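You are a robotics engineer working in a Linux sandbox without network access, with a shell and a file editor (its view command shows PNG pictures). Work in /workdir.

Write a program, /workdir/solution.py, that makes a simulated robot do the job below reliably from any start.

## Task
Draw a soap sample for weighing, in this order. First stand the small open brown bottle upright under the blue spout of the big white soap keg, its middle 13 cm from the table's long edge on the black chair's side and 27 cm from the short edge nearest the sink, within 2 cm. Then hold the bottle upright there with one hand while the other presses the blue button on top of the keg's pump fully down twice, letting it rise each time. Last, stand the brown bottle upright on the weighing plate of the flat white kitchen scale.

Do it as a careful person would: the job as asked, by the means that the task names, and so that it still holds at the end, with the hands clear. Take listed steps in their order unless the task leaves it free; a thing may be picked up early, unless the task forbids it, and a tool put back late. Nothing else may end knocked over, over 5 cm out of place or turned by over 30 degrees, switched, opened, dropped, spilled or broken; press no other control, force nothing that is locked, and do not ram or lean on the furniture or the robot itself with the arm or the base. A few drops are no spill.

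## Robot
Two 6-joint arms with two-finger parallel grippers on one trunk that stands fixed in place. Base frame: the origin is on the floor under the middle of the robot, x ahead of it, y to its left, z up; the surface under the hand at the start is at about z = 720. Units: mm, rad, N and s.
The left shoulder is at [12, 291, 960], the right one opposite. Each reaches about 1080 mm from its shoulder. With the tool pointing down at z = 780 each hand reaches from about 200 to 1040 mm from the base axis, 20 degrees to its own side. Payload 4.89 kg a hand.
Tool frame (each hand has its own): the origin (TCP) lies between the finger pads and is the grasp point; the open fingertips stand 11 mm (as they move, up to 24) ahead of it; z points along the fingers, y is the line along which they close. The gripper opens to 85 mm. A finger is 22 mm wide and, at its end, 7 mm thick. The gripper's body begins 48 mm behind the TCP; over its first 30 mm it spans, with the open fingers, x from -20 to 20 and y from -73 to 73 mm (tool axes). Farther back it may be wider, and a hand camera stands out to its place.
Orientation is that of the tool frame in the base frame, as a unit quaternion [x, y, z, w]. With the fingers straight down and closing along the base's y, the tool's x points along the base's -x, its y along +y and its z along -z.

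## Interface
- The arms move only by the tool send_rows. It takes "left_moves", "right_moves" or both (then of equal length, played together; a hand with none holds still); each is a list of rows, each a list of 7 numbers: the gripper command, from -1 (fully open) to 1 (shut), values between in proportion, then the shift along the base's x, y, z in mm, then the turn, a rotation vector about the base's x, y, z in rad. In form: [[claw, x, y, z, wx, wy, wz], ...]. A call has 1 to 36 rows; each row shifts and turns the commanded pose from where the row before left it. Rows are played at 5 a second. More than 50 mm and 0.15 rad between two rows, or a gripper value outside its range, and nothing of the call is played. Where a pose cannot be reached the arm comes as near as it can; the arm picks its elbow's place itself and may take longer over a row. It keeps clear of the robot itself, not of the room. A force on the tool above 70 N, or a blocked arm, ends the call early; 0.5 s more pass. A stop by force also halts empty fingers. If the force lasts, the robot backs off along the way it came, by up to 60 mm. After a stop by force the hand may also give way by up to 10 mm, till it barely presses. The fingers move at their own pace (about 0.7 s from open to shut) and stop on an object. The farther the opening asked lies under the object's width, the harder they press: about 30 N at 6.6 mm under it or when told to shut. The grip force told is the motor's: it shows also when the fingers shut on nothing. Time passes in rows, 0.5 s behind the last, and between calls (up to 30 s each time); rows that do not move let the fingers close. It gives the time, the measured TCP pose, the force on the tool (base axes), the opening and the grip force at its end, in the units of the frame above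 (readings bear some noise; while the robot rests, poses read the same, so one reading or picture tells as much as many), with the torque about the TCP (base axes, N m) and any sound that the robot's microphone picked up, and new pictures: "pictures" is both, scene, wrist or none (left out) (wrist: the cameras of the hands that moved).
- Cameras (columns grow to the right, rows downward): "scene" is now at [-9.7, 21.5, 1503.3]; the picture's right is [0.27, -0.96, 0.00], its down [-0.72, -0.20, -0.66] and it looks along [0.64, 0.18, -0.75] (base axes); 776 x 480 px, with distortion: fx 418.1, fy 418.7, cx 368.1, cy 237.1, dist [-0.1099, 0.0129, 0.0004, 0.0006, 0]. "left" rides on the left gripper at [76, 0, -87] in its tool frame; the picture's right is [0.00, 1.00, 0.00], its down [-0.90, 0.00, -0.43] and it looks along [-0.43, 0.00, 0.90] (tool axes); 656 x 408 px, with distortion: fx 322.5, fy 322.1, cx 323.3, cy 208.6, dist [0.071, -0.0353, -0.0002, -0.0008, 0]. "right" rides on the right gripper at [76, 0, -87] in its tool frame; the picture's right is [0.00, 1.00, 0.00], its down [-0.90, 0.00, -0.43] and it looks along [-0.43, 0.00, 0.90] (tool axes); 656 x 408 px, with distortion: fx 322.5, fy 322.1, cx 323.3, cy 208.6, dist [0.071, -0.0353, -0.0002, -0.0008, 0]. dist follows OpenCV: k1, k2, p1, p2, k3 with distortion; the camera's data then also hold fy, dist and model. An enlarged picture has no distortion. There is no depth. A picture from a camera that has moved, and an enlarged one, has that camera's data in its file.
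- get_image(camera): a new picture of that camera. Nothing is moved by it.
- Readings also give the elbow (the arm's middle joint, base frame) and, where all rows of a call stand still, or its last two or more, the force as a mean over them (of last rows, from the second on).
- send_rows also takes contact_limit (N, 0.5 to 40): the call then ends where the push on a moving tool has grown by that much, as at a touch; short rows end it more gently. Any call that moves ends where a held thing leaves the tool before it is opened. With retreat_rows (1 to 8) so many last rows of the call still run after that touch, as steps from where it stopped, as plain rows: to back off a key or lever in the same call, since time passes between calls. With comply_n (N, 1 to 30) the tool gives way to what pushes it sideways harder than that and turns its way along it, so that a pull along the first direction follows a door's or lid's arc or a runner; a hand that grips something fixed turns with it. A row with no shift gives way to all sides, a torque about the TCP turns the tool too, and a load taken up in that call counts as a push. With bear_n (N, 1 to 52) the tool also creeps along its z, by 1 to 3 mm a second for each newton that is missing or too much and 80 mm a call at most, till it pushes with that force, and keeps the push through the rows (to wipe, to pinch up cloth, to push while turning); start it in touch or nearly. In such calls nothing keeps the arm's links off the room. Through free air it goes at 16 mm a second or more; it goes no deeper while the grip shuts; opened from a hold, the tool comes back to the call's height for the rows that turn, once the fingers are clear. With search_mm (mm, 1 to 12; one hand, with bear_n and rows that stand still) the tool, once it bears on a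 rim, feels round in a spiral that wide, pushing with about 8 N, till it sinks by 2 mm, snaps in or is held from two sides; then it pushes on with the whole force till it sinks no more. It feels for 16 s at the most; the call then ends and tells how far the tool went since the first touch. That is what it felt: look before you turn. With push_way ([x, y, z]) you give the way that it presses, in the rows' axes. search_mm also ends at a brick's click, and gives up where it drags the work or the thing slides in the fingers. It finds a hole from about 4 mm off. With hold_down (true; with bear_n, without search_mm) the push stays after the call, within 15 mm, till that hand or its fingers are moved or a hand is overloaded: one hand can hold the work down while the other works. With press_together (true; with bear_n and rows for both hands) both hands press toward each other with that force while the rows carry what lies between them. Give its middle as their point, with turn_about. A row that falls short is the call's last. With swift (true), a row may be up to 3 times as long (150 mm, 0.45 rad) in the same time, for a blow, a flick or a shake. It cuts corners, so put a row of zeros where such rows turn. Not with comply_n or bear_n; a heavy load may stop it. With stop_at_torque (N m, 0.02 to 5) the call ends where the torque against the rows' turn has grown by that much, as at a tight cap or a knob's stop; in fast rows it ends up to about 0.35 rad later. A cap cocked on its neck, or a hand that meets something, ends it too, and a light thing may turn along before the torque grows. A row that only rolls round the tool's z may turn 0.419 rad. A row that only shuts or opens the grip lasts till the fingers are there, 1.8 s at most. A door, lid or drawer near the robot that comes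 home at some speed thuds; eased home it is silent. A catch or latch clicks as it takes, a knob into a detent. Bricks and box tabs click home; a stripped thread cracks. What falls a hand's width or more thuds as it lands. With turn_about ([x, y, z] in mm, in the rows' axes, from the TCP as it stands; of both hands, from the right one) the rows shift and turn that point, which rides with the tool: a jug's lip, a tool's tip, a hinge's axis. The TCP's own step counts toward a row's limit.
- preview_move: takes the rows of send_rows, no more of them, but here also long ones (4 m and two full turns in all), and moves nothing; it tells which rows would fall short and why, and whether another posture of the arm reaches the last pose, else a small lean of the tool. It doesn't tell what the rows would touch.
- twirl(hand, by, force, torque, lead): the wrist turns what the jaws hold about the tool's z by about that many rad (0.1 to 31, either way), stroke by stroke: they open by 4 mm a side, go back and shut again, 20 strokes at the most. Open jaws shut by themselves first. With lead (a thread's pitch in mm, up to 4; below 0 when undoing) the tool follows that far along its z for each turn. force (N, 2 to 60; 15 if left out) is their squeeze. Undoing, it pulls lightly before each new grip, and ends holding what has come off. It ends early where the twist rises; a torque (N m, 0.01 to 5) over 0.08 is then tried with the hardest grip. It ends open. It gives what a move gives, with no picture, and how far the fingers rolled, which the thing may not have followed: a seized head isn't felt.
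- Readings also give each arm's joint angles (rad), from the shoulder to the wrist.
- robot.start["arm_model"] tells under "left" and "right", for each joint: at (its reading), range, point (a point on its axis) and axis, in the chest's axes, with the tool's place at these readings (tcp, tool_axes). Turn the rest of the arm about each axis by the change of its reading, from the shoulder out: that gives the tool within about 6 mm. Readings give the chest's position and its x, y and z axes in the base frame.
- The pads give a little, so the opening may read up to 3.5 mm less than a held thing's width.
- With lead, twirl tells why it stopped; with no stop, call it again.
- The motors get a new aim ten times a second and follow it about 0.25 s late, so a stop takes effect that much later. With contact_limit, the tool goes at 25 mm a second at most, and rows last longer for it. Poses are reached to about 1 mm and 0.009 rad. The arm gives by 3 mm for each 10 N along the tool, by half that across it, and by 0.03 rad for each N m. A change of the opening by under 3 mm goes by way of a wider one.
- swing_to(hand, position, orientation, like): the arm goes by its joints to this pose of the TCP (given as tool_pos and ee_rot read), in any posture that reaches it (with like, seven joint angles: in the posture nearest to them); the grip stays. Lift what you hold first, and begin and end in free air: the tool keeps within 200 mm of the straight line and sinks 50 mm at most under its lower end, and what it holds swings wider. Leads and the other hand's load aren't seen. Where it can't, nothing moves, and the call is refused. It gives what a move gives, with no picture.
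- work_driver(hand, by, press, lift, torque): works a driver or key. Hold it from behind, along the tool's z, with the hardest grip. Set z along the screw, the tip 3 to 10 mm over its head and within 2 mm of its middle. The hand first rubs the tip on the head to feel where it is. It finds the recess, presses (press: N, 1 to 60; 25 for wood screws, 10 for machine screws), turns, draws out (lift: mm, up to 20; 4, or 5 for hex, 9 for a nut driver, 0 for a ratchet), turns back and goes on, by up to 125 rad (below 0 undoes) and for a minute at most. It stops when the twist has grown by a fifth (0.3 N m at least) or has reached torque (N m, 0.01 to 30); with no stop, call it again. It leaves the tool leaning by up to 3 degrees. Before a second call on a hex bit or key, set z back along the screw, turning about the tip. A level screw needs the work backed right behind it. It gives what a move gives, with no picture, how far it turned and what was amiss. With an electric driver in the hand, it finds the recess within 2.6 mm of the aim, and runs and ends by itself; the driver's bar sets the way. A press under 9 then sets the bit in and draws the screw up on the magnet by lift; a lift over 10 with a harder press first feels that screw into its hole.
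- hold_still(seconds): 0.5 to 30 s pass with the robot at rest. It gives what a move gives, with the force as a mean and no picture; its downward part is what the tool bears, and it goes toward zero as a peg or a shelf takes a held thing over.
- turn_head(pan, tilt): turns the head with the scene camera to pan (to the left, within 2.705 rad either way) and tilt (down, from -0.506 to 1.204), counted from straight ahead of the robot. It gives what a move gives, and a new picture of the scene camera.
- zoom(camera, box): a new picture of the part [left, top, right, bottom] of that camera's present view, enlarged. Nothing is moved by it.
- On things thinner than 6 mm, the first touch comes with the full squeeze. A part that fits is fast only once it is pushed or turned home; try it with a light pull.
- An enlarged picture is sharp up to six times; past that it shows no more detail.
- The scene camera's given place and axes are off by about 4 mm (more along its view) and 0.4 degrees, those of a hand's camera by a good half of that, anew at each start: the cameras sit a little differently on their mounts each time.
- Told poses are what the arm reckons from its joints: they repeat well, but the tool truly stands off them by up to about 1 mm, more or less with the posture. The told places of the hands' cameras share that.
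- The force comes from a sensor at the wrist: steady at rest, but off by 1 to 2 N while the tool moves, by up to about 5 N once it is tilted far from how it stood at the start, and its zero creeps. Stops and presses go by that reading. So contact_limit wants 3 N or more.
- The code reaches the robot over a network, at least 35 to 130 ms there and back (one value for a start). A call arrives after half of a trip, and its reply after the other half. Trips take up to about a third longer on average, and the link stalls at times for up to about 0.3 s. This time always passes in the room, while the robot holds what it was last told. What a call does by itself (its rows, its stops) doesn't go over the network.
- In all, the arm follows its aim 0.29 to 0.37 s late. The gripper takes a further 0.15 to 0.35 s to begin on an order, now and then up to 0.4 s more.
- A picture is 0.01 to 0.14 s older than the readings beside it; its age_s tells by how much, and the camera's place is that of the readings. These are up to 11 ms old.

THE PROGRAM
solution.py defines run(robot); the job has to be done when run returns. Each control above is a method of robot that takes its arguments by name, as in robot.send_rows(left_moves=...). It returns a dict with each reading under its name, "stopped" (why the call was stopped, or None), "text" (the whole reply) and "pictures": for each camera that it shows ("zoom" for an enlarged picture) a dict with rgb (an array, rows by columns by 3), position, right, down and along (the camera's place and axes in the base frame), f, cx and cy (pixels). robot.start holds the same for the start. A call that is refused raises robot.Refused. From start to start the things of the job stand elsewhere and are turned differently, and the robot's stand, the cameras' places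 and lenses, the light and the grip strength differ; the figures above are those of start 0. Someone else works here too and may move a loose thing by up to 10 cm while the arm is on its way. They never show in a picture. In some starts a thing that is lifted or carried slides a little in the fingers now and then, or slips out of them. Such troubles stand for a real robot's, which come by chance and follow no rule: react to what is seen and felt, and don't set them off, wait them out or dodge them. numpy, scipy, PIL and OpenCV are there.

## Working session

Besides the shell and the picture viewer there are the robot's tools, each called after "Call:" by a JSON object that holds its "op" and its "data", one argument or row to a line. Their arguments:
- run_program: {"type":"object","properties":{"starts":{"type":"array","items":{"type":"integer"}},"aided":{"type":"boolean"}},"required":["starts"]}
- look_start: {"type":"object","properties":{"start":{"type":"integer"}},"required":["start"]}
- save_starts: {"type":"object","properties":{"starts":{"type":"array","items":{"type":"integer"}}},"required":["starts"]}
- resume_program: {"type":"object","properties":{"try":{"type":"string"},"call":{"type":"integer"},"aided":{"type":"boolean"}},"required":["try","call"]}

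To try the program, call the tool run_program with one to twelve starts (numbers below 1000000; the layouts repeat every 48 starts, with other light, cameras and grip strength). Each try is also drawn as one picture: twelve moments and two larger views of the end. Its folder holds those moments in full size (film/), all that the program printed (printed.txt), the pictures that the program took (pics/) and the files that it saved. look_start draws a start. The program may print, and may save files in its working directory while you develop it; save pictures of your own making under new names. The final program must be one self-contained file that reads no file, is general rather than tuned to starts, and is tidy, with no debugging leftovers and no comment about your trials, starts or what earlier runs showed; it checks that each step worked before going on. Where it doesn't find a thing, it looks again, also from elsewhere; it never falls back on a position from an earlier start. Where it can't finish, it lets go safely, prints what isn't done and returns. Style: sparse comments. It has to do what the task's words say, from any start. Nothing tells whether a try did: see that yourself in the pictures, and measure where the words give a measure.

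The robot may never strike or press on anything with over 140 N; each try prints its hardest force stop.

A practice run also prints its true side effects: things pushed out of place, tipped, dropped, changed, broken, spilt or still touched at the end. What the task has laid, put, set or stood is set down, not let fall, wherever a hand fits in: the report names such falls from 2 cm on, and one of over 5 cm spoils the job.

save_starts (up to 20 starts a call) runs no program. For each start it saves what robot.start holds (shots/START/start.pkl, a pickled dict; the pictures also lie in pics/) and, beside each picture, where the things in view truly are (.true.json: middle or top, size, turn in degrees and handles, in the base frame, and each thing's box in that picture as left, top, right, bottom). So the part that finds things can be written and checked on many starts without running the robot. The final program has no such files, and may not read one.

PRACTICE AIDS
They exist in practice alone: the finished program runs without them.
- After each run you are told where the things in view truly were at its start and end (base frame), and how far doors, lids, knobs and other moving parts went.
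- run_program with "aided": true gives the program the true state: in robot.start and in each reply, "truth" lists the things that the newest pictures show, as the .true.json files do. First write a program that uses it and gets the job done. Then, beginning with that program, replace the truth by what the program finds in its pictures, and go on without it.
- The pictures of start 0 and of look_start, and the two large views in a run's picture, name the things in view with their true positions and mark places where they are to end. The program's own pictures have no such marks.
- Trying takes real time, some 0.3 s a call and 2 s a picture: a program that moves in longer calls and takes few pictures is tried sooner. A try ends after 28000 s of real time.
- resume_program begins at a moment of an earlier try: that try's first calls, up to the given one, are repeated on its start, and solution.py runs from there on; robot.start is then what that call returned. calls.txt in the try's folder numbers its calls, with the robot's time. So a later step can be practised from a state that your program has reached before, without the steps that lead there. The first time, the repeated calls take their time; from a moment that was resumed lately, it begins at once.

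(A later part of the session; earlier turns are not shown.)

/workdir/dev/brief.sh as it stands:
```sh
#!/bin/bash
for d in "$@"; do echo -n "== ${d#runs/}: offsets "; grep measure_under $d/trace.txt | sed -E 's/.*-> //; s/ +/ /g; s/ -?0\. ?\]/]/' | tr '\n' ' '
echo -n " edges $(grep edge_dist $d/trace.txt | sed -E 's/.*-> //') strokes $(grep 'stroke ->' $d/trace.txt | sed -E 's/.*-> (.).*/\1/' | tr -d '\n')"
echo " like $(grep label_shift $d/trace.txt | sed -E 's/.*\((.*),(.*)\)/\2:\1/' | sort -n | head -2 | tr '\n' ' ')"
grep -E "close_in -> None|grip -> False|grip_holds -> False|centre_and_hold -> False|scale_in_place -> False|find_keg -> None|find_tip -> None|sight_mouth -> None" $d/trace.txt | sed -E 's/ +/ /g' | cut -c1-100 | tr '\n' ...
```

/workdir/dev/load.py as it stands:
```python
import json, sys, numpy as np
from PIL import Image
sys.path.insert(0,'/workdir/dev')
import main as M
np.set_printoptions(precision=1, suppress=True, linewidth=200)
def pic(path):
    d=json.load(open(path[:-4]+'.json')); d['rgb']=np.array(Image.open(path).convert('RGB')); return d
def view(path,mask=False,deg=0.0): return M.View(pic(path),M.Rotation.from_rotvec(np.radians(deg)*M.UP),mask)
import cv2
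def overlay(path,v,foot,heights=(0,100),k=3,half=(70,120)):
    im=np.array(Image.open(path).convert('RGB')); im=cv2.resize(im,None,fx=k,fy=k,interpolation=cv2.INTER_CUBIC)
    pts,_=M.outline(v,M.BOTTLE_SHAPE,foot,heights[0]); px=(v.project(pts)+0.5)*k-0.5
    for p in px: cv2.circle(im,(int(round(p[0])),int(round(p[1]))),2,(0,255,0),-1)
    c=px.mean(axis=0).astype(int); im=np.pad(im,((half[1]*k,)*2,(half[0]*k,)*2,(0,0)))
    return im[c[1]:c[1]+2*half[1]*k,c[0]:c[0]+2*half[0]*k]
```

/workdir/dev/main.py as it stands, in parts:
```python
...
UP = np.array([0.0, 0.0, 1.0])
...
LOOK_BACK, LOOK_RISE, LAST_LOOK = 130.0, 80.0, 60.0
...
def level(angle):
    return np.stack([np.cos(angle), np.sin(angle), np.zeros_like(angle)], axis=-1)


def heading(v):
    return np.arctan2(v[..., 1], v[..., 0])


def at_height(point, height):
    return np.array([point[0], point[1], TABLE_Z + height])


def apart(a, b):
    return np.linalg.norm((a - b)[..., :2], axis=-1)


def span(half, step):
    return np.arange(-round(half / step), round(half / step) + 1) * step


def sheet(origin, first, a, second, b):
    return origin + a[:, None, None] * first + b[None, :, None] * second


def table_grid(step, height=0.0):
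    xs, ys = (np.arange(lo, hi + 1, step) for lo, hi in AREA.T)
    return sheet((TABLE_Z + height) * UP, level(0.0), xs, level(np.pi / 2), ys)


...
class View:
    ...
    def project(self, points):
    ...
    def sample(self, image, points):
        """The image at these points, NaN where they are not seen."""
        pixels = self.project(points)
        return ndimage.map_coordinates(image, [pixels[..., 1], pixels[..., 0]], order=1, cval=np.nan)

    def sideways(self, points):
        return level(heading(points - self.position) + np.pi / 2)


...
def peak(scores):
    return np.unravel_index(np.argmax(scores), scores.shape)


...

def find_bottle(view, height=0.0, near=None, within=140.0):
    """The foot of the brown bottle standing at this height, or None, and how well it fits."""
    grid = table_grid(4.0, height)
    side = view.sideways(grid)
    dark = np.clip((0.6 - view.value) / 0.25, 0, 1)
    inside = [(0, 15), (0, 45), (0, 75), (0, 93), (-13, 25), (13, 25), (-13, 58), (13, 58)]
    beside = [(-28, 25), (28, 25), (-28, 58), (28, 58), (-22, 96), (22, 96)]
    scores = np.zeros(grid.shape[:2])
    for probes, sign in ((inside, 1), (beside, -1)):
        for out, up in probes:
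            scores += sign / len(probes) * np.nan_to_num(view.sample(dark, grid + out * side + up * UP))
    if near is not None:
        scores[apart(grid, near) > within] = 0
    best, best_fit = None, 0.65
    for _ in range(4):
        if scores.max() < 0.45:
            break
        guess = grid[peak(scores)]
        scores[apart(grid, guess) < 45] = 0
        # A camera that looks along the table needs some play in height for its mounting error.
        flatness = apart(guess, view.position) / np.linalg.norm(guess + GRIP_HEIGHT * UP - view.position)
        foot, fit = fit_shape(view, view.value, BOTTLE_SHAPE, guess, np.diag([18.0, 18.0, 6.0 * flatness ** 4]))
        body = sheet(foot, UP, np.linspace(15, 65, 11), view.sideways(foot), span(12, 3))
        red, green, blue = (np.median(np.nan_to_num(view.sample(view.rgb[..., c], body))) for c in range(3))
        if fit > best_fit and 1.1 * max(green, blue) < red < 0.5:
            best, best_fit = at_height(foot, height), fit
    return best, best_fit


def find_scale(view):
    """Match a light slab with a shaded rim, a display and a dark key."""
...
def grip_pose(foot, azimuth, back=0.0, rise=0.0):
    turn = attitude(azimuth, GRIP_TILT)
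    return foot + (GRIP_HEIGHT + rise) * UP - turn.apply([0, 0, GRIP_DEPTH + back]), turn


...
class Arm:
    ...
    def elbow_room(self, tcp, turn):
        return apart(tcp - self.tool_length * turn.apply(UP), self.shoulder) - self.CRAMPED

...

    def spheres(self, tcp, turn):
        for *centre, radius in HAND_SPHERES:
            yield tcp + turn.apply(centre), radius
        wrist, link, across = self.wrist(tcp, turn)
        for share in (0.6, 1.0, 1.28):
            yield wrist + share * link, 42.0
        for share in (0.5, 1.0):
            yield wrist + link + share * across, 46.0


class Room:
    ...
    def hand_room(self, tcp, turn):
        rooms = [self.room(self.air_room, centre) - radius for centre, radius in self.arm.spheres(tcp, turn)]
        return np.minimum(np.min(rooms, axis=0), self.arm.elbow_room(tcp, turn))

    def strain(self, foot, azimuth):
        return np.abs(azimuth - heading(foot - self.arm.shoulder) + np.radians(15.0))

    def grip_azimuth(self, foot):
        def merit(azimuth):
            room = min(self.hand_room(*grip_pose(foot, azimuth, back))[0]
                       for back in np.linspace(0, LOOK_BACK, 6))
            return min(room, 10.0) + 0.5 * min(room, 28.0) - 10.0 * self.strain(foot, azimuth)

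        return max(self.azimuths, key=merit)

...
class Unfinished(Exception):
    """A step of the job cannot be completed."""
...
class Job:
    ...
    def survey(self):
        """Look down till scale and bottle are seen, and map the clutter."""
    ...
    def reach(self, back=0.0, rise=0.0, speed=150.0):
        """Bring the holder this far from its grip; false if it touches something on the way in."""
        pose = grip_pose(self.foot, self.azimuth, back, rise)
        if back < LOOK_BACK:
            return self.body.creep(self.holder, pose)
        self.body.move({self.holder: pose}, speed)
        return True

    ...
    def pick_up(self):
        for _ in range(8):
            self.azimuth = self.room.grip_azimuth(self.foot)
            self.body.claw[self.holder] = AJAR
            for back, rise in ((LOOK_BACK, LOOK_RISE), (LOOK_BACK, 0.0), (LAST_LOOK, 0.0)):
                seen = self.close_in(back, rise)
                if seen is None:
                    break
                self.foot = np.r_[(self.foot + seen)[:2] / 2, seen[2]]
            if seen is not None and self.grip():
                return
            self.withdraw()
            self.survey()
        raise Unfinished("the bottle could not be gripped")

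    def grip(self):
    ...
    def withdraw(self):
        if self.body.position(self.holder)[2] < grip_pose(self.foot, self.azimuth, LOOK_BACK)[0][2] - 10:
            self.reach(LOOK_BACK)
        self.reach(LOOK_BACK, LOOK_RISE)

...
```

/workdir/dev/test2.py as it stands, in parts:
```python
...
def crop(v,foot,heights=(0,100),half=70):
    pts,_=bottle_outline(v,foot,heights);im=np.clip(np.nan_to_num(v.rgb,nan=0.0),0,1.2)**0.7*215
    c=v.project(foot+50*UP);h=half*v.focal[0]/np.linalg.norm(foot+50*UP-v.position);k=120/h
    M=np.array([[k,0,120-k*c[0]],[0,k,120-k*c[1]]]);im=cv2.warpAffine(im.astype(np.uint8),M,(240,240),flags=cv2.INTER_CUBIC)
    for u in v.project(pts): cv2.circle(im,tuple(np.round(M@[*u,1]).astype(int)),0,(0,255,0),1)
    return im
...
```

View /workdir/dev/m1.png

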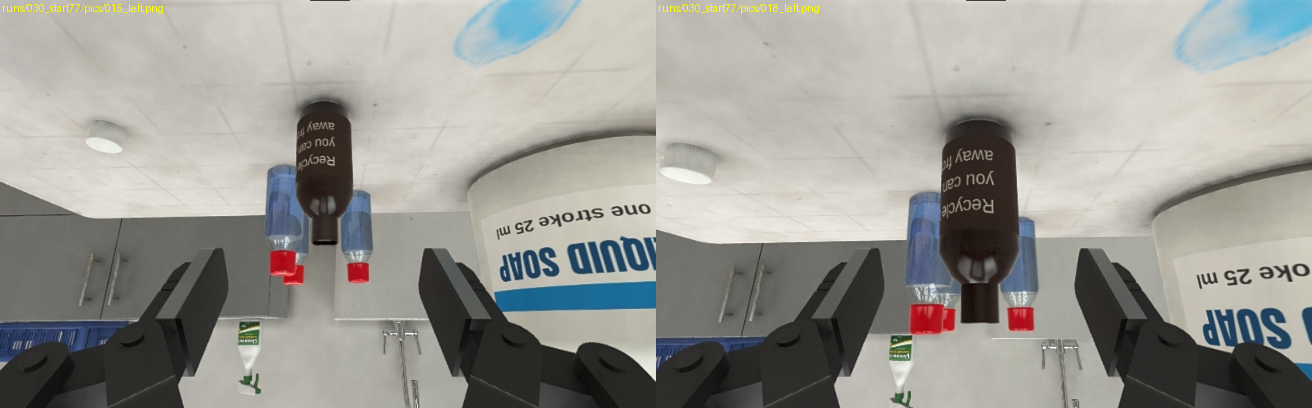

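```bash
cd /workdir; python3 - <<'E'
import sys,glob
sys.path.insert(0,'/workdir/dev')
from load import *
np.set_printoptions(precision=2)
v=view('runs/030_start77/pics/018_left.png',True,42.75)
foot=np.array([673.4,-11,720.]); side=v.sideways(foot)
dark=np.clip((0.6-v.value)/0.25,0,1)
inside = [(0, 15), (0, 45), (0, 75), (0, 93), (-13, 25), (13, 25), (-13, 58), (13, 58)]
beside = [(-28, 25), (28, 25), (-28, 58), (28, 58), (-22, 96), (22, 96)]
for pr in (inside,beside): print(v.sample(dark,np.array([foot+o*side+u*M.UP for o,u in pr])))
f=M.fit_shape
def g(*a,**k):
    r=f(*a,**k); print('fit',a[3],r); 
    body = M.sheet(r[0], M.UP, np.linspace(15, 65, 11), v.sideways(r[0]), M.span(12, 3))
    print([np.median(np.nan_to_num(v.sample(v.rgb[..., c], body))) for c in range(3)])
    return r
M.fit_shape=g
print(M.find_bottle(v,0,foot))
print(g(v,v.value,M.BOTTLE_SHAPE,foot,np.diag([18,18,6.])))
E
```

```text
[1.   1.   0.98 1.   0.96 1.   1.   1.  ]
[0.   0.   0.   0.36 0.   0.  ]
fit [674. -60. 720.] (array([678.49, -48.08, 716.58]), np.float64(0.35))
[np.float32(0.21762817), np.float32(0.16842288), np.float32(0.14965944)]
fit [674.  24. 720.] (array([674.9 ,  -0.3 , 716.82]), np.float64(0.5714285714285714))
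[np.float32(0.2283862), np.float32(0.17767313), np.float32(0.15744416)]
fit [ 682. -108.  720.] (array([670.03, -94.05, 716.5 ]), np.float64(0.3474576271186441))
[np.float32(0.20534374), np.float32(0.1595735), np.float32(0.14064065)]
fit [678.  72. 720.] (array([665.99,  51.12, 719.1 ]), np.float64(0.15126050420168066))
[np.float32(0.4838689), np.float32(0.5365768), np.float32(0.65499777)]
(None, 0.65)
fit [673.4 -11.  720. ] (array([673.94, -10.33, 716.73]), np.float64(0.9831932773109243))
[np.float32(0.22544566), np.float32(0.17685284), np.float32(0.15402423)]
(array([673.94, -10.33, 716.73]), np.float64(0.9831932773109243))
```

```bash
cd /workdir; python3 - <<'E'
s=open('dev/main.py').read()
def rep(a,b,n=1):
    global s
    assert s.count(a)==n,(a,s.count(a))
    s=s.replace(a,b)
a=s.index('def find_bottle('); b=s.index('        # A camera that looks along')
s=s[:a]+'''def bottle_guesses(view, height, near):
    """Places where something dark of the bottle's size stands, after the place where it is expected."""
    grid = table_grid(4.0, height)
    side, front = view.sideways(grid), level(heading(view.position - grid))
    dark = np.clip((0.6 - view.value) / 0.25, 0, 1)
    inside = [(14, 0, 6), (0, 0, 45), (0, 0, 75), (0, 0, 93), (0, -13, 25), (0, 13, 25), (0, -13, 58), (0, 13, 58)]
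    beside = [(32, 0, 0), (0, -28, 25), (0, 28, 25), (0, -28, 58), (0, 28, 58), (0, -22, 96), (0, 22, 96)]
    scores = np.zeros(grid.shape[:2])
    for probes, sign in ((inside, 1), (beside, -1)):
        for ahead, out, up in probes:
            darkness = view.sample(dark, grid + ahead * front + out * side + up * UP)
            scores += sign / len(probes) * np.nan_to_num(darkness)
    if near is not None:
        scores[apart(grid, near) > 140] = 0
        yield at_height(near, height)
    for _ in range(4):
        if scores.max() > 0.45:
            guess = grid[peak(scores)]
            scores[apart(grid, guess) < 45] = 0
            yield guess


def find_bottle(view, height=0.0, near=None):
    """The foot of the brown bottle standing at this height, or None, and how well it fits."""
    best, best_fit = None, 0.65
    for guess in bottle_guesses(view, height, near):
'''+s[b:]
rep('''    def spheres(self, tcp, turn):
''','''    def backed_off(self, foot, azimuth, back, rise):
        """The pose this far back from a grip, more steeply over it where the arm cannot fold so far."""
        tcp, turn = grip_pose(foot, azimuth, back, rise)
        while self.elbow_room(tcp, turn) < 0 and (foot - tcp) @ level(azimuth) > 5:
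            tcp = tcp + 3 * level(azimuth)
        return tcp, turn

    def spheres(self, tcp, turn):
''')
rep('''        pose = grip_pose(self.foot, self.azimuth, back, rise)
''','''        pose = self.body.arms[self.holder].backed_off(self.foot, self.azimuth, back, rise)
''')
rep('''    def grip_azimuth(self, foot):
        def merit(azimuth):
            room = min(self.hand_room(*grip_pose(foot, azimuth, back))[0]
                       for back in np.linspace(0, LOOK_BACK, 6))
            return min(room, 10.0) + 0.5 * min(room, 28.0) - 10.0 * self.strain(foot, azimuth)
''','''    def grip_azimuth(self, foot, failed=()):
        def merit(azimuth):
            room = min(self.hand_room(*grip_pose(foot, azimuth, back))[0] for back in np.linspace(0, LOOK_BACK, 6))
            tried = any(abs(azimuth - other) < 0.2 for other in failed)
            return min(room, 10.0) + 0.5 * min(room, 28.0) - 10.0 * self.strain(foot, azimuth) - 8.0 * tried
''')
rep('''        for _ in range(8):
            self.azimuth = self.room.grip_azimuth(self.foot)
''','''        failures = []
        for _ in range(8):
            failed = [azimuth for foot, azimuth in failures if apart(foot, self.foot) < 15]
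            self.azimuth = self.room.grip_azimuth(self.foot, failed)
''')
rep('''                return
            self.withdraw()
            self.survey()
        raise Unfinished("the bottle could not be gripped")''','''                return
            failures.append((self.foot, self.azimuth))
            self.withdraw()
            self.survey()
        raise Unfinished("the bottle could not be gripped")''')
open('dev/main.py','w').write(s)
E
cat dev/mc.py | head -60; grep -n "spot_bottle" dev/main.py
```

```text
import sys,pickle,time
sys.path.insert(0,'dev')
from main import *
np.set_printoptions(precision=0,suppress=True,linewidth=200)
def load(d):
    P={}
    for r in pickle.load(open(d+'/log.pkl','rb')):
        for c,p in r.get('pictures',{}).items(): P.setdefault((r['tag'],c),(p,r))
    return P
cyl=[(0,-150,90,0,215,'keg'),(0,0,5.3,135,260,'spout'),(30,350,62,0,145,'jug'),(16,275,15,0,135,'jugh'),(-477,410,40,0,25,'funnel'),(-477,410,8,0,88,'funnel'),(-301,195,10,0,21,'key')]
cyl+=[(x,y,19,0,107,'soap') for x,y in((-290,-120),(-290,-200),(-215,-190))]
cyl+=[(x-820,y+60,19,0,105,'clear') for x,y in((592,363),(513,360),(512,431),(588,435),(593,502),(522,505),(590,575),(515,575))]
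box=[(-45,170,31,46,32,'sponge'),(60,170,20,48,34,'brush'),(-215,250,110,85,18,'scale')]
def dist(p,flat=False,skip=()):
    o=[]
    for x,y,r,z0,z1,n in cyl:
        if n in skip: continue
        d=np.hypot(p[0]-x,p[1]-y)-r;dz=0 if flat else max(z0-p[2],p[2]-z1,0);o.append((np.hypot(max(d,0),dz) if dz else d,n))
    for x,y,a,b,h,n in box:
        if n in skip: continue
        o.append((np.linalg.norm(np.maximum([abs(p[0]-x)-a,abs(p[1]-y)-b,0 if flat else p[2]-h],0)),n))
    return min(o)
rng=np.random.default_rng(int(sys.argv[1]));worst=[]
for d in ('0','15','9','8'):
    P=load('runs/006_start'+d);T=P['head','scene'][1]['T'];F=np.array(T['filling spot']['top']);st=P['start','scene'][1]
    arm=Arm(st['arm_model']['left'],np.array(st['chest position']))
    views=[View(P['survey','left'][0],True),View(P['survey','right'][0],True),View(P['head','scene'][0])]
    t0=time.time();room=Room(views,Keg(F+[0,-150,326],F+[0,0,135]),Scale(F+[-215,250,18],0.0),arm)
    def hand(foot,az,back=0,rise=0):
        o=[]
        for c,r in arm.spheres(*grip_pose(foot,az,back,rise)):
            q,n=dist(c-F);o.append((round(float(q-r)),n))
        return min(o)
    def check(foot,az,legs):
        h=b=(99,'')
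        for f,a in legs:
            for s in np.linspace(0,1,4):
                p=foot+(f-foot)*s;h=min(h,hand(p,az+(a-az)*s));q,n=dist(p-F,True,('spout','key','scale') if p[2]>742 or room.scale.outside(p)<0 else('spout',));b=min(b,(round(float(q-20)),n))
            foot,az=f,a
        return h,b
    az=room.grip_azimuth(F);az2=room.grip_azimuth(room.scale.plate);legs=room.route(F,az,room.scale.plate,az2)
    print(d,round(time.time()-t0,1),np.degrees([az,az2]),check(F,az,legs),hand(room.scale.plate,az2),' '.join(f'{f-F}' for f,a in legs) if d=='0' else '')
    for k in range(int(sys.argv[2])):
        while True:
            p=np.array([rng.uniform(-410,-30),rng.uniform(-135,150),0])
            if dist(p,True,('spout',))[0]<55: continue
            if k%2: p+=rng.uniform(30,100)*level(rng.uniform(0,6.3))
            if dist(p,True,('spout',))[0]>32: break
        foot=F+p;az=room.grip_azimuth(foot);g=min(hand(foot,az,b) for b in(0,30,60,90,130))
        legs=room.route(foot,az,F,np.radians(-42));h,b=check(foot,az,legs)
        worst.append(min(g[0],h[0],b[0]))
        if worst[-1]<8: print('  ',p[:2],round(np.degrees(az)),g,h,b,len(legs))
print(np.percentile(worst,[0,5,25,50]))
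705:                foot = self.spot_bottle(pair)
717:    def spot_bottle(self, views, near=None):
809:        foot = self.spot_bottle([self.body.hand_view(self.holder)], self.foot)
```

```bash
cd /workdir; grep -c "backed_off\|bottle_guesses\|failures" dev/main.py; cat > dev/test_bottle.py <<'E'
import glob,os,sys
sys.path.insert(0,'/workdir/dev')
from load import *
import main_v4a as O
from multiprocessing import Pool
def one(f):
    deg={22:-45,29:45}.get(int(f.split('start')[1].split('/')[0])%48,0)
    v=view(f,True,deg)
    (a,fa),(b,fb)=O.find_bottle(v),M.find_bottle(v)
    if a is None and b is None: return 'none'
    if a is not None and b is not None and M.apart(a,b)<2.5: return 'same'
    return f'{f} {v.position} old {a} {fa:.2f} new {b} {fb:.2f}'
fs=[]
for d in sorted(glob.glob('runs/01[036]_start*')+glob.glob('runs/030_start*')):
    ps=[p for p in sorted(glob.glob(d+'/pics/*.png')) if ('left' in p or 'right' in p) and '/000' not in p]
    fs+=ps[1:6]+ps[-2:]
with Pool(6) as p: r=p.map(one,fs)
print(len(r),r.count('none'),r.count('same')); print('\n'.join(x for x in r if len(x)>5))
E
time python3 dev/test_bottle.py
```

```text
7
224 15 175
runs/010_start147/pics/016_left.png [575.8  29.1 816.1] old [ 675.3 -102.   720. ] 0.94 new [672.6 -98.1 720. ] 0.92
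runs/010_start202/pics/014_left.png [355.  102.4 865.6] old [436.2 -92.8 720. ] 0.98 new [433.5 -86.4 720. ] 0.95
runs/010_start303/pics/012_left.png [500.8 203.4 945.8] old [651.   52.2 720. ] 0.94 new [647.9  55.2 720. ] 0.90
runs/010_start303/pics/014_left.png [502.3 202.2 866.1] old [648.5  54.6 720. ] 0.98 new [651.3  51.8 720. ] 0.99
runs/010_start353/pics/016_left.png [376.  205.4 817.2] old [474.9  73.3 720. ] 0.98 new [472.5  76.5 720. ] 0.97
runs/010_start54/pics/012_left.png [369.2 248.5 946. ] old [492.5  85.9 720. ] 0.90 new [494.2  83.9 720. ] 0.93
runs/010_start54/pics/014_left.png [367.8 250.5 866.1] old [496.1  82.  720. ] 1.00 new [494.3  84.4 720. ] 1.00
runs/013_start20/pics/014_left.png [429.5  71.4 865.9] old [ 532.5 -108.9  720. ] 0.98 new [ 533.9 -111.4  720. ] 0.98
runs/013_start21/pics/014_left.png [493.7 193.7 865.5] old [657.7  69.9 720. ] 0.94 new [661.6  66.9 720. ] 0.98
runs/013_start21/pics/017_left.png [532.5 165.2 817.5] old [658.3  69.5 720. ] 0.94 new [661.3  67.1 720. ] 0.97
runs/013_start25/pics/014_left.png [473.7 251.3 865.9] old [624.4 101.6 720. ] 0.99 new [626.3  99.7 720. ] 0.98
runs/013_start26/pics/014_left.png [484.5 239.5 866. ] old [633.9  87.8 720. ] 0.99 new [629.1  92.7 720. ] 0.95
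runs/013_start27/pics/014_left.png [558.2  51.4 865.4] old [ 687.7 -119.7  720. ] 0.98 new [ 681.7 -111.5  720. ] 0.94
runs/013_start27/pics/017_left.png [589.2  10.1 816.8] old [ 685.1 -116.   720. ] 0.97 new [ 683.1 -113.   720. ] 0.95
runs/013_start28/pics/014_left.png [342.2 236.8 866.1] old [446.2  55.2 720. ] 0.98 new [450.   48.4 720. ] 1.00
runs/016_start31/pics/012_left.png [734.9 186.6 946.3] old [875.   41.2 720. ] 0.89 new [877.1  39.  720. ] 0.92
runs/016_start32/pics/017_left.png [407.4 267.4 816.6] old [446.6 115.7 720. ] 0.94 new [448.6 107.5 720. ] 0.99
runs/016_start33/pics/014_left.png [622.1 234.5 865.3] old [753.5  64.1 720. ] 0.98 new [749.3  69.4 720. ] 0.97
runs/016_start33/pics/017_left.png [654.7 193.5 816.1] old [757.2  60.3 720. ] 0.87 new [753.2  65.1 720. ] 1.00
runs/016_start34/pics/012_left.png [474.  116.9 945.8] old [580.1 -63.5 720. ] 0.89 new [578.5 -60.8 720. ] 0.85
runs/016_start34/pics/014_left.png [475.  117.2 865.5] old [583.2 -67.8 720. ] 0.99 new [580.4 -62.9 720. ] 0.95
runs/016_start34/pics/017_left.png [500.5  72.5 816.4] old [581.6 -64.2 720. ] 0.98 new [583.1 -66.7 720. ] 0.97
runs/016_start35/pics/008_left.png [ 547.   192.6 1227. ] old [718.1 -59.7 720. ] 1.00 new [716.2 -56.8 720. ] 0.97
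runs/016_start35/pics/014_left.png [590.4 106.1 865.7] old [721. -62. 720.] 0.99 new [717.3 -57.3 720. ] 0.97
runs/016_start36/pics/014_left.png [547.6 186.4 866.3] old [694.8  36.6 720. ] 1.00 new [690.1  41.5 720. ] 0.96
runs/016_start37/pics/017_left.png [493.8  84.9 816.6] old [573.9 -53.2 720. ] 0.99 new [575.4 -55.7 720. ] 0.95
runs/030_start118/pics/016_right.png [635.3 -89.3 867.3] old [603.3 123.6 720. ] 0.89 new [604.5 115.5 720. ] 0.89
runs/030_start118/pics/019_right.png [628.  -41.4 816.2] old [604.9 112.3 720. ] 0.87 new [604.2 117.3 720. ] 0.90
runs/030_start166/pics/019_right.png [626.6 -42.3 817.7] old [605.2 116.7 720. ] 0.83 new [605.7 113.  720. ] 0.92
runs/030_start173/pics/015_left.png [679.6 169.2 866.5] old [674.5 -35.1 720. ] 0.97 new [674.5 -39.  720. ] 0.99
runs/030_start214/pics/019_right.png [625.8 -41.6 817.7] old [605.5 112.3 720. ] 0.87 new [605.2 115.  720. ] 0.89
runs/030_start221/pics/015_left.png [671.8 170.7 866.2] old [674.3 -34.4 720. ] 0.96 new [674.5 -39.  720. ] 0.98
runs/030_start70/pics/016_right.png [634.8 -91.7 867.2] old [603.1 122.4 720. ] 0.90 new [604.6 112.3 720. ] 0.89
runs/030_start70/pics/019_right.png [627.3 -37.5 817.5] old [604.9 112.3 720. ] 0.87 new [604.4 116.1 720. ] 0.94
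real	1m19.527s
user	2m15.416s
sys	0m21.366s
```

```bash
cd /workdir; cat dev/main.py dev/trace.py > solution.py; python3 -c "import ast;ast.parse(open('solution.py').read())"
```

```text
(no output)
```

Call:
{"op": "run_program", "data": {
  "starts": [77,173,48,49,50,51,52,53,55,56]
}}

```text
start 77: the program ran to its end; ended at 450 s after 274 calls; force stops 0; side effects: none; picture: runs/031_start77/film.png
truly, at the start (base frame, mm): brown bottle middle [502.0, 450.0, 770.0], turned -14.0 degrees; filling spot top [658.0, 643.0, 720.0], turned -135.0 degrees; soap pump middle [764.0, 537.0, 1040.0], slid to -0.0 (shut 0.0, open 40.0); kitchen scale pan top [342.0, 681.0, 738.0], turned -45.0 degrees
truly, at the end (base frame, mm): brown bottle middle [339.0, 683.0, 788.0], turned 31.0 degrees; soap pump middle [771.0, 549.0, 1040.0], slid to -0.0 (shut 0.0, open 40.0); kitchen scale tare button middle [307.0, 569.0, 739.0], slid to -0.0 (shut 0.0, open 2.0); kitchen scale middle [329.0, 668.0, 729.0], turned -45.0 degrees; small bottle middle [143.0, 723.0, 772.0], turned 105.0 degrees; small bottle middle [197.0, 781.0, 772.0], turned 145.0 degrees
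truly, parts that move: soap pump slides from 0 (shut) to 40 (open) mm: -0 at the start, -0 to 40 on the way, -0 at the end; kitchen scale tare button slides from 0 (shut) to 2 (open) mm: -0 at the start, -0 to -0 on the way, -0 at the end
The sample is drawn and stands on the scale.

start 173: the program ran to its end; ended at 433 s after 275 calls; force stops 0; side effects: none; picture: runs/031_start173/film.png
truly, at the start (base frame, mm): brown bottle middle [502.0, 450.0, 770.0], turned -14.0 degrees; filling spot top [658.0, 643.0, 720.0], turned -135.0 degrees; soap pump middle [764.0, 537.0, 1040.0], slid to -0.0 (shut 0.0, open 40.0); kitchen scale pan top [342.0, 681.0, 738.0], turned -45.0 degrees
truly, at the end (base frame, mm): brown bottle middle [339.0, 684.0, 788.0], turned 29.0 degrees; soap pump middle [767.0, 539.0, 1040.0], slid to -0.0 (shut 0.0, open 40.0); kitchen scale tare button middle [307.0, 569.0, 739.0], slid to -0.0 (shut 0.0, open 2.0); kitchen scale middle [329.0, 668.0, 729.0], turned -45.0 degrees; small bottle middle [143.0, 723.0, 772.0], turned 105.0 degrees; small bottle middle [197.0, 781.0, 772.0], turned 145.0 degrees
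truly, parts that move: soap pump slides from 0 (shut) to 40 (open) mm: -0 at the start, -0 to 40 on the way, -0 at the end; kitchen scale tare button slides from 0 (shut) to 2 (open) mm: -0 at the start, -0 to -0 on the way, -0 at the end
The sample is drawn and stands on the scale.

start 48: the program ran to its end; ended at 170 s after 132 calls; force stops 0; side effects: none; picture: runs/031_start48/film.png
truly, at the start (base frame, mm): brown bottle middle [783.0, 10.0, 770.0], turned 105.0 degrees; filling spot top [820.0, -60.0, 720.0], turned -180.0 degrees; soap pump middle [820.0, -210.0, 1040.0], slid to -0.0 (shut 0.0, open 40.0); kitchen scale pan top [623.0, 190.0, 738.0], turned -90.0 degrees
truly, at the end (base frame, mm): brown bottle middle [622.0, 191.0, 788.0], turned 124.0 degrees; filling spot top [820.0, -60.0, 720.0], turned -180.0 degrees; soap pump middle [820.0, -210.0, 1040.0], slid to -0.0 (shut 0.0, open 40.0); kitchen scale pan top [623.0, 190.0, 738.0], turned -90.0 degrees; bottle cap middle [605.0, -250.0, 817.0], turned -180.0 degrees; bottle cap middle [530.0, -180.0, 817.0], turned -180.0 degrees; kitchen scale tare button middle [519.0, 135.0, 739.0], slid to -0.0 (shut 0.0, open 2.0); bottle cap middle [530.0, -260.0, 817.0], turned -180.0 degrees; soap keg middle [820.0, -177.0, 855.0], turned 180.0 degrees; kitchen scale middle [605.0, 190.0, 729.0], turned -90.0 degrees; small bottle middle [512.0, 360.0, 772.0], turned 60.0 degrees; small bottle middle [592.0, 363.0, 772.0], turned 100.0 degrees; small soap bottle middle [605.0, -250.0, 772.0], turned -180.0 degrees
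truly, parts that move: soap pump slides from 0 (shut) to 40 (open) mm: -0 at the start, -0 to 40 on the way, -0 at the end; kitchen scale tare button slides from 0 (shut) to 2 (open) mm: -0 at the start, -0 to -0 on the way, -0 at the end
The sample is drawn and stands on the scale.

start 49: the program ran to its end; ended at 178 s after 138 calls; force stops 0; side effects: none; picture: runs/031_start49/film.png
truly, at the start (base frame, mm): brown bottle middle [655.0, -45.0, 770.0], turned 147.0 degrees; filling spot top [870.0, -10.0, 720.0], turned 180.0 degrees; soap pump middle [870.0, -160.0, 1040.0], slid to -0.0 (shut 0.0, open 40.0); kitchen scale pan top [673.0, 240.0, 738.0], turned -90.0 degrees
truly, at the end (base frame, mm): brown bottle middle [669.0, 240.0, 788.0], turned 172.0 degrees; filling spot top [870.0, -10.0, 720.0], turned 180.0 degrees; soap pump middle [870.0, -160.0, 1040.0], slid to -0.0 (shut 0.0, open 40.0); kitchen scale pan top [673.0, 240.0, 738.0], turned -90.0 degrees; bottle cap middle [655.0, -200.0, 817.0], turned 180.0 degrees; bottle cap middle [580.0, -130.0, 817.0], turned 180.0 degrees; kitchen scale tare button middle [569.0, 185.0, 739.0], slid to -0.0 (shut 0.0, open 2.0); bottle cap middle [580.0, -210.0, 817.0], turned 180.0 degrees; soap keg middle [870.0, -127.0, 855.0], turned 180.0 degrees; kitchen scale middle [655.0, 240.0, 729.0], turned -90.0 degrees; small bottle middle [563.0, 410.0, 772.0], turned 60.0 degrees; small bottle middle [642.0, 413.0, 772.0], turned 100.0 degrees; small soap bottle middle [655.0, -200.0, 772.0], turned 180.0 degrees
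truly, parts that move: soap pump slides from 0 (shut) to 40 (open) mm: -0 at the start, -0 to 40 on the way, -0 at the end; kitchen scale tare button slides from 0 (shut) to 2 (open) mm: -0 at the start, -0 to -0 on the way, -0 at the end
The sample is drawn and stands on the scale.

start 50: the program ran to its end; ended at 183 s after 138 calls; force stops 0; side effects: none; picture: runs/031_start50/film.png
truly, at the start (base frame, mm): brown bottle middle [736.0, -99.0, 770.0], turned 87.0 degrees; filling spot top [920.0, -10.0, 720.0], turned 180.0 degrees; soap pump middle [920.0, -160.0, 1040.0], slid to -0.0 (shut 0.0, open 40.0); kitchen scale pan top [723.0, 240.0, 738.0], turned -90.0 degrees
truly, at the end (base frame, mm): brown bottle middle [724.0, 244.0, 788.0], turned 131.0 degrees; filling spot top [920.0, -10.0, 720.0], turned 180.0 degrees; soap pump middle [920.0, -160.0, 1040.0], slid to -0.0 (shut 0.0, open 40.0); kitchen scale pan top [723.0, 240.0, 738.0], turned -90.0 degrees; bottle cap middle [705.0, -200.0, 817.0], turned 180.0 degrees; bottle cap middle [630.0, -130.0, 817.0], turned 180.0 degrees; kitchen scale tare button middle [619.0, 185.0, 739.0], slid to -0.0 (shut 0.0, open 2.0); bottle cap middle [630.0, -210.0, 817.0], turned 180.0 degrees; soap keg middle [920.0, -127.0, 855.0], turned 180.0 degrees; kitchen scale middle [705.0, 240.0, 729.0], turned -90.0 degrees; small bottle middle [613.0, 410.0, 772.0], turned 60.0 degrees; small bottle middle [692.0, 413.0, 772.0], turned 100.0 degrees; small soap bottle middle [705.0, -200.0, 772.0], turned 180.0 degrees
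truly, parts that move: soap pump slides from 0 (shut) to 40 (open) mm: -0 at the start, -0 to 40 on the way, -0 at the end; kitchen scale tare button slides from 0 (shut) to 2 (open) mm: -0 at the start, -0 to -0 on the way, -0 at the end
The sample is drawn and stands on the scale.

start 51: the program ran to its end; ended at 204 s after 155 calls; force stops 0; side effects: none; picture: runs/031_start51/film.png
truly, at the start (base frame, mm): brown bottle middle [671.0, -96.0, 770.0], turned -161.0 degrees; filling spot top [820.0, -10.0, 720.0], turned 180.0 degrees; soap pump middle [820.0, -160.0, 1040.0], slid to -0.0 (shut 0.0, open 40.0); kitchen scale pan top [623.0, 240.0, 738.0], turned -90.0 degrees
truly, at the end (base frame, mm): brown bottle middle [620.0, 241.0, 788.0], turned -133.0 degrees; filling spot top [820.0, -10.0, 720.0], turned 180.0 degrees; soap pump middle [820.0, -160.0, 1040.0], slid to -0.0 (shut 0.0, open 40.0); kitchen scale pan top [623.0, 240.0, 738.0], turned -90.0 degrees; bottle cap middle [605.0, -200.0, 817.0], turned 180.0 degrees; bottle cap middle [530.0, -130.0, 817.0], turned 180.0 degrees; kitchen scale tare button middle [519.0, 185.0, 739.0], slid to -0.0 (shut 0.0, open 2.0); bottle cap middle [530.0, -210.0, 817.0], turned 180.0 degrees; soap keg middle [820.0, -127.0, 855.0], turned 180.0 degrees; kitchen scale middle [605.0, 240.0, 729.0], turned -90.0 degrees; small bottle middle [513.0, 410.0, 772.0], turned 60.0 degrees; small bottle middle [592.0, 413.0, 772.0], turned 100.0 degrees; small soap bottle middle [605.0, -200.0, 772.0], turned 180.0 degrees
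truly, parts that move: soap pump slides from 0 (shut) to 40 (open) mm: -0 at the start, -0 to 40 on the way, -0 at the end; kitchen scale tare button slides from 0 (shut) to 2 (open) mm: -0 at the start, -0 to -0 on the way, -0 at the end
The sample is drawn and stands on the scale.

start 52: the program ran to its end; ended at 176 s after 141 calls; force stops 0; side effects: none; picture: runs/031_start52/film.png
truly, at the start (base frame, mm): brown bottle middle [667.0, 11.0, 770.0], turned 76.0 degrees; filling spot top [870.0, -60.0, 720.0], turned 180.0 degrees; soap pump middle [870.0, -210.0, 1040.0], slid to -0.0 (shut 0.0, open 40.0); kitchen scale pan top [673.0, 190.0, 738.0], turned -90.0 degrees
truly, at the end (base frame, mm): brown bottle middle [670.0, 188.0, 788.0], turned 76.0 degrees; filling spot top [870.0, -60.0, 720.0], turned 180.0 degrees; soap pump middle [870.0, -210.0, 1040.0], slid to -0.0 (shut 0.0, open 40.0); kitchen scale pan top [673.0, 190.0, 738.0], turned -90.0 degrees; bottle cap middle [655.0, -250.0, 817.0], turned 180.0 degrees; bottle cap middle [580.0, -180.0, 817.0], turned 180.0 degrees; kitchen scale tare button middle [569.0, 135.0, 739.0], slid to -0.0 (shut 0.0, open 2.0); bottle cap middle [580.0, -260.0, 817.0], turned 180.0 degrees; soap keg middle [870.0, -177.0, 855.0], turned 180.0 degrees; kitchen scale middle [655.0, 190.0, 729.0], turned -90.0 degrees; small bottle middle [563.0, 360.0, 772.0], turned 60.0 degrees; small bottle middle [642.0, 363.0, 772.0], turned 100.0 degrees; small soap bottle middle [655.0, -250.0, 772.0], turned 180.0 degrees
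truly, parts that move: soap pump slides from 0 (shut) to 40 (open) mm: -0 at the start, -0 to 40 on the way, -0 at the end; kitchen scale tare button slides from 0 (shut) to 2 (open) mm: -0 at the start, -0 to -0 on the way, -0 at the end
The sample is drawn and stands on the scale.

start 53: the program ran to its end; ended at 249 s after 194 calls; force stops 0; side effects: none; picture: runs/031_start53/film.png
truly, at the start (base frame, mm): brown bottle middle [568.0, 8.0, 770.0], turned -75.0 degrees; filling spot top [870.0, -10.0, 720.0], turned 180.0 degrees; soap pump middle [870.0, -160.0, 1040.0], slid to -0.0 (shut 0.0, open 40.0); kitchen scale pan top [673.0, 240.0, 738.0], turned -90.0 degrees
truly, at the end (base frame, mm): brown bottle middle [673.0, 237.0, 788.0], turned -69.0 degrees; filling spot top [870.0, -10.0, 720.0], turned 180.0 degrees; soap pump middle [870.0, -160.0, 1040.0], slid to -0.0 (shut 0.0, open 40.0); kitchen scale pan top [673.0, 240.0, 738.0], turned -90.0 degrees; bottle cap middle [655.0, -200.0, 817.0], turned 180.0 degrees; bottle cap middle [580.0, -130.0, 817.0], turned 180.0 degrees; kitchen scale tare button middle [569.0, 185.0, 739.0], slid to -0.0 (shut 0.0, open 2.0); bottle cap middle [580.0, -210.0, 817.0], turned 180.0 degrees; soap keg middle [870.0, -127.0, 855.0], turned 180.0 degrees; kitchen scale middle [655.0, 240.0, 729.0], turned -90.0 degrees; small bottle middle [563.0, 410.0, 772.0], turned 60.0 degrees; small bottle middle [642.0, 413.0, 772.0], turned 100.0 degrees; small soap bottle middle [655.0, -200.0, 772.0], turned 180.0 degrees
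truly, parts that move: soap pump slides from 0 (shut) to 40 (open) mm: -0 at the start, -0 to 40 on the way, -0 at the end; kitchen scale tare button slides from 0 (shut) to 2 (open) mm: -0 at the start, -0 to -0 on the way, -0 at the end
The sample is drawn and stands on the scale.

start 55: the program ran to its end; ended at 178 s after 134 calls; force stops 0; side effects: none; picture: runs/031_start55/film.png
truly, at the start (base frame, mm): brown bottle middle [777.0, -28.0, 770.0], turned -170.0 degrees; filling spot top [920.0, -10.0, 720.0], turned 180.0 degrees; soap pump middle [920.0, -160.0, 1040.0], slid to -0.0 (shut 0.0, open 40.0); kitchen scale pan top [723.0, 240.0, 738.0], turned -90.0 degrees
truly, at the end (base frame, mm): brown bottle middle [724.0, 241.0, 788.0], turned -150.0 degrees; filling spot top [920.0, -10.0, 720.0], turned 180.0 degrees; soap pump middle [920.0, -160.0, 1040.0], slid to -0.0 (shut 0.0, open 40.0); kitchen scale pan top [723.0, 240.0, 738.0], turned -90.0 degrees; bottle cap middle [705.0, -200.0, 817.0], turned 180.0 degrees; bottle cap middle [630.0, -130.0, 817.0], turned 180.0 degrees; kitchen scale tare button middle [619.0, 185.0, 739.0], slid to -0.0 (shut 0.0, open 2.0); bottle cap middle [630.0, -210.0, 817.0], turned 180.0 degrees; soap keg middle [920.0, -127.0, 855.0], turned 180.0 degrees; kitchen scale middle [705.0, 240.0, 729.0], turned -90.0 degrees; small bottle middle [613.0, 410.0, 772.0], turned 60.0 degrees; small bottle middle [692.0, 413.0, 772.0], turned 100.0 degrees; small soap bottle middle [705.0, -200.0, 772.0], turned 180.0 degrees
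truly, parts that move: soap pump slides from 0 (shut) to 40 (open) mm: -0 at the start, -0 to 40 on the way, -0 at the end; kitchen scale tare button slides from 0 (shut) to 2 (open) mm: -0 at the start, -0 to -0 on the way, -0 at the end
The sample is drawn and stands on the scale.

start 56: the program ran to its end; ended at 153 s after 122 calls; force stops 0; side effects: none; picture: runs/031_start56/film.png
truly, at the start (base frame, mm): brown bottle middle [596.0, 124.0, 770.0], turned -3.0 degrees; filling spot top [820.0, 40.0, 720.0], turned 180.0 degrees; soap pump middle [820.0, -110.0, 1040.0], slid to -0.0 (shut 0.0, open 40.0); kitchen scale pan top [623.0, 290.0, 738.0], turned -90.0 degrees
truly, at the end (base frame, mm): brown bottle middle [621.0, 294.0, 788.0], turned 17.0 degrees; filling spot top [820.0, 40.0, 720.0], turned 180.0 degrees; soap pump middle [820.0, -110.0, 1040.0], slid to -0.0 (shut 0.0, open 40.0); kitchen scale pan top [623.0, 290.0, 738.0], turned -90.0 degrees; bottle cap middle [605.0, -150.0, 817.0], turned 180.0 degrees; bottle cap middle [530.0, -80.0, 817.0], turned 180.0 degrees; kitchen scale tare button middle [519.0, 235.0, 739.0], slid to -0.0 (shut 0.0, open 2.0); bottle cap middle [530.0, -160.0, 817.0], turned 180.0 degrees; soap keg middle [820.0, -77.0, 855.0], turned 180.0 degrees; kitchen scale middle [605.0, 290.0, 729.0], turned -90.0 degrees; small bottle middle [513.0, 460.0, 772.0], turned 60.0 degrees; small bottle middle [592.0, 463.0, 772.0], turned 100.0 degrees; small soap bottle middle [605.0, -150.0, 772.0], turned 180.0 degrees
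truly, parts that move: soap pump slides from 0 (shut) to 40 (open) mm: -0 at the start, -0 to 40 on the way, -0 at the end; kitchen scale tare button slides from 0 (shut) to 2 (open) mm: -0 at the start, -0 to -0 on the way, -0 at the end
The sample is drawn and stands on the scale.
```

```bash
cd /workdir; cp dev/main.py dev/main_v4b.py; dev/brief.sh runs/031_start* | sed -E 's/[0-9.]+ (sight_mouth|find_keg) -> None;//g' | grep -v '^ *$' | cut -c1-250; cat > dev/displays.py <<'E'
import sys,glob
sys.path.insert(0,'/workdir/dev')
from load import *
from PIL import ImageDraw
tiles=[]
for d in sys.argv[1:]:
    n=int(d.split('start')[1]); deg={22:-45,29:45}.get(n%48,0)
    fs=[f for f in sorted(glob.glob(d+'/pics/*.png')) if 'left' in f or 'right' in f][-2:]
    best=None
    for f in fs[::-1]:
        for dg in (deg,45,-45):
            v=view(f,True,dg); s=M.find_scale(v)
            if s and best is None: best=(f,v,s)
            if best: break
        if best: break
    if not best: print(d,'no scale'); continue
    f,v,s=best; c=v.project(s.middle)
    im=Image.open(f).convert('RGB').crop((int(c[0]-80),int(c[1]-90),int(c[0]+80),int(c[1]+90))).rotate(180).resize((240,270),Image.LANCZOS)
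    ImageDraw.Draw(im).text((2,2),str(n),fill=(255,0,0)); tiles.append(im)
W=min(6,len(tiles)); out=Image.new('RGB',(240*W,270*((len(tiles)+W-1)//W)))
for i,t in enumerate(tiles): out.paste(t,(240*(i%W),270*(i//W)))
out.save('dev/m1.png')
E
python3 dev/displays.py runs/031_start* runs/030_start{70,118,166,214,125,221} runs/029_start29
```

```text
== 031_start173: offsets [ 2.4 0.] [ 2.6 2.8] [ 2.7 3.] [-2.6 0.4] [ 0.3 -0.3]  edges [128. 270.] strokes TT like 0.36:3.29 0.89:0.00 
     375.6 grip_holds -> False;
== 031_start48: offsets [-3. -0.8] [ 0.2 -0.2]  edges [126. 268.] strokes TT like 0.89:0.00 0.90:0.00 
== 031_start49: offsets [-5.4 4.6] [ 0.6 0.1]  edges [128. 268.] strokes TT like 0.97:0.00 0.97:0.00 
== 031_start50: offsets [-4.6 3.2] [ 0.5 0.6]  edges [134. 266.] strokes TT like 0.93:0.00 0.94:0.00 
== 031_start51: offsets [-1.4 -0.5] [ 0.6 0.6]  edges [120. 268.] strokes TT like 0.92:3.60 0.93:0.60 
     143.8 grip_holds -> False;
== 031_start52: offsets [-4.9 -2.3] [ 0.8 -0.8]  edges [126. 266.] strokes TT like 0.88:0.00 0.90:0.00 
== 031_start53: offsets [-0.1 -2.4] [ 0.6 0.3]  edges [126. 270.] strokes TT like 0.28:2.71 0.34:5.70 
     142.5 grip_holds -> False;170.4 grip_holds -> False;196.6 grip_holds -> False;
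== 031_start55: offsets [-0.6 1.7] [ 0.1 -0.6]  edges [128. 270.] strokes TT like 0.96:0.00 0.97:0.00 
== 031_start56: offsets [ 0.3 1.]  edges [128. 266.] strokes TT like 0.94:0.00 0.95:0.00 
== 031_start77: offsets [-3.9 3.6] [-4. 0.6] [-4. 0.8] [ 1.8 -1.] [ 0.2 -0.6]  edges [124. 266.] strokes TT like 0.71:0.00 0.71:0.00 
```

View /workdir/dev/m1.png

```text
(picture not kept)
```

```bash
cd /workdir; cat > solution.py <<'E'
def run(robot):
    for camera in ("left", "right"):
        for thing in robot.get_image(camera=camera).get("truth", []):
            if thing["name"] in ("brown bottle", "filling spot"):
                print(camera, thing["name"], thing.get("middle") or thing.get("top"))
E
for d in runs/030_start{214,118,70,166,125,221} runs/031_start{77,173}; do t=$(grep "stroke ->" $d/trace.txt | head -1 | cut -d' ' -f1); echo $d $(grep " $t s" $d/calls.txt) home $(grep refine_keg $d/trace.txt | head -1 | sed -E 's/.*\],(\[[^]]*\])\) scale.*/\1/') turned $(grep -B1 "move_keg" $d/trace.txt | head -1 | sed -E 's/.*\],(\[[^]]*\])\) scale.*/\1/') passes $(grep -c slide_keg $d/trace.txt); done
```

```text
runs/030_start214 211 347.6 s send_rows home [869.8 -4.3 855. ] turned [869.6 -0.3 855. ] passes 6
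runs/030_start118 184 297.6 s send_rows home [867.7 -26.5 855. ] turned [867. -30.3 855. ] passes 5
runs/030_start70 158 244.9 s send_rows home [870.1 -28.6 855. ] turned [870. -25.7 855. ] passes 4
runs/030_start166 198 320.7 s send_rows home [875.4 -7.6 855. ] turned [879.1 -2.6 855. ] passes 6
runs/030_start125 158 265.0 s send_rows home [923.1 -1.9 855. ] turned [921.1 -2.5 855. ] passes 5
runs/030_start221 135 222.4 s send_rows home [919.6 -7.9 855. ] turned [918.9 -7.3 855. ] passes 3
runs/031_start77 169 276.2 s send_rows home [918.1 26.8 855. ] turned [921.5 32.6 855. ] passes 5
runs/031_start173 167 269.4 s send_rows home [921.3 14.4 855. ] turned [921.3 8. 855. ] passes 4
```

Call:
{"op": "resume_program", "data": {
  "try": "031_start77",
  "call": 169,
  "aided": true
}}

```text
start 77: the program ran to its end; ended at 277 s after 2 calls; force stops 0; side effects: soap keg was pushed out of place; litter brown bottle is still touched; picture: runs/032_start77/film.png
truly, at the start (base frame, mm): brown bottle middle [502.0, 450.0, 770.0], turned -14.0 degrees; filling spot top [658.0, 643.0, 720.0], turned -135.0 degrees; soap pump middle [764.0, 537.0, 1040.0], slid to -0.0 (shut 0.0, open 40.0); kitchen scale pan top [342.0, 681.0, 738.0], turned -45.0 degrees
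truly, at the end (base frame, mm): brown bottle middle [658.0, 646.0, 770.0], turned 46.0 degrees; filling spot top [658.0, 643.0, 720.0], turned -135.0 degrees; soap pump middle [562.0, 529.0, 1040.0], slid to -0.0 (shut 0.0, open 40.0); kitchen scale pan top [342.0, 681.0, 738.0], turned -45.0 degrees; soap keg middle [583.0, 555.0, 855.0], turned 142.0 degrees; small soap bottle middle [640.0, 357.0, 772.0], turned -135.0 degrees; bottle cap middle [640.0, 357.0, 817.0], turned -135.0 degrees; small soap bottle middle [537.0, 354.0, 772.0], turned -135.0 degrees; bottle cap middle [537.0, 354.0, 817.0], turned -135.0 degrees; kitchen scale middle [329.0, 668.0, 729.0], turned -45.0 degrees; measuring jug middle [431.0, 912.0, 792.0], turned -55.0 degrees; bottle cap middle [594.0, 297.0, 817.0], turned -135.0 degrees; small soap bottle middle [594.0, 297.0, 772.0], turned -135.0 degrees; brown bottle cap middle [389.0, 318.0, 728.0], turned -135.0 degrees
truly, parts that move: soap pump slides from 0 (shut) to 40 (open) mm: -0 at the start, -0 to 40 on the way, -0 at the end; kitchen scale tare button slides from 0 (shut) to 2 (open) mm: -0 at the start, -0 to -0 on the way, -0 at the end
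left brown bottle None
left filling spot [658.0, 643.0, 720.0]
right brown bottle None
right filling spot [658.0, 643.0, 720.0]
```

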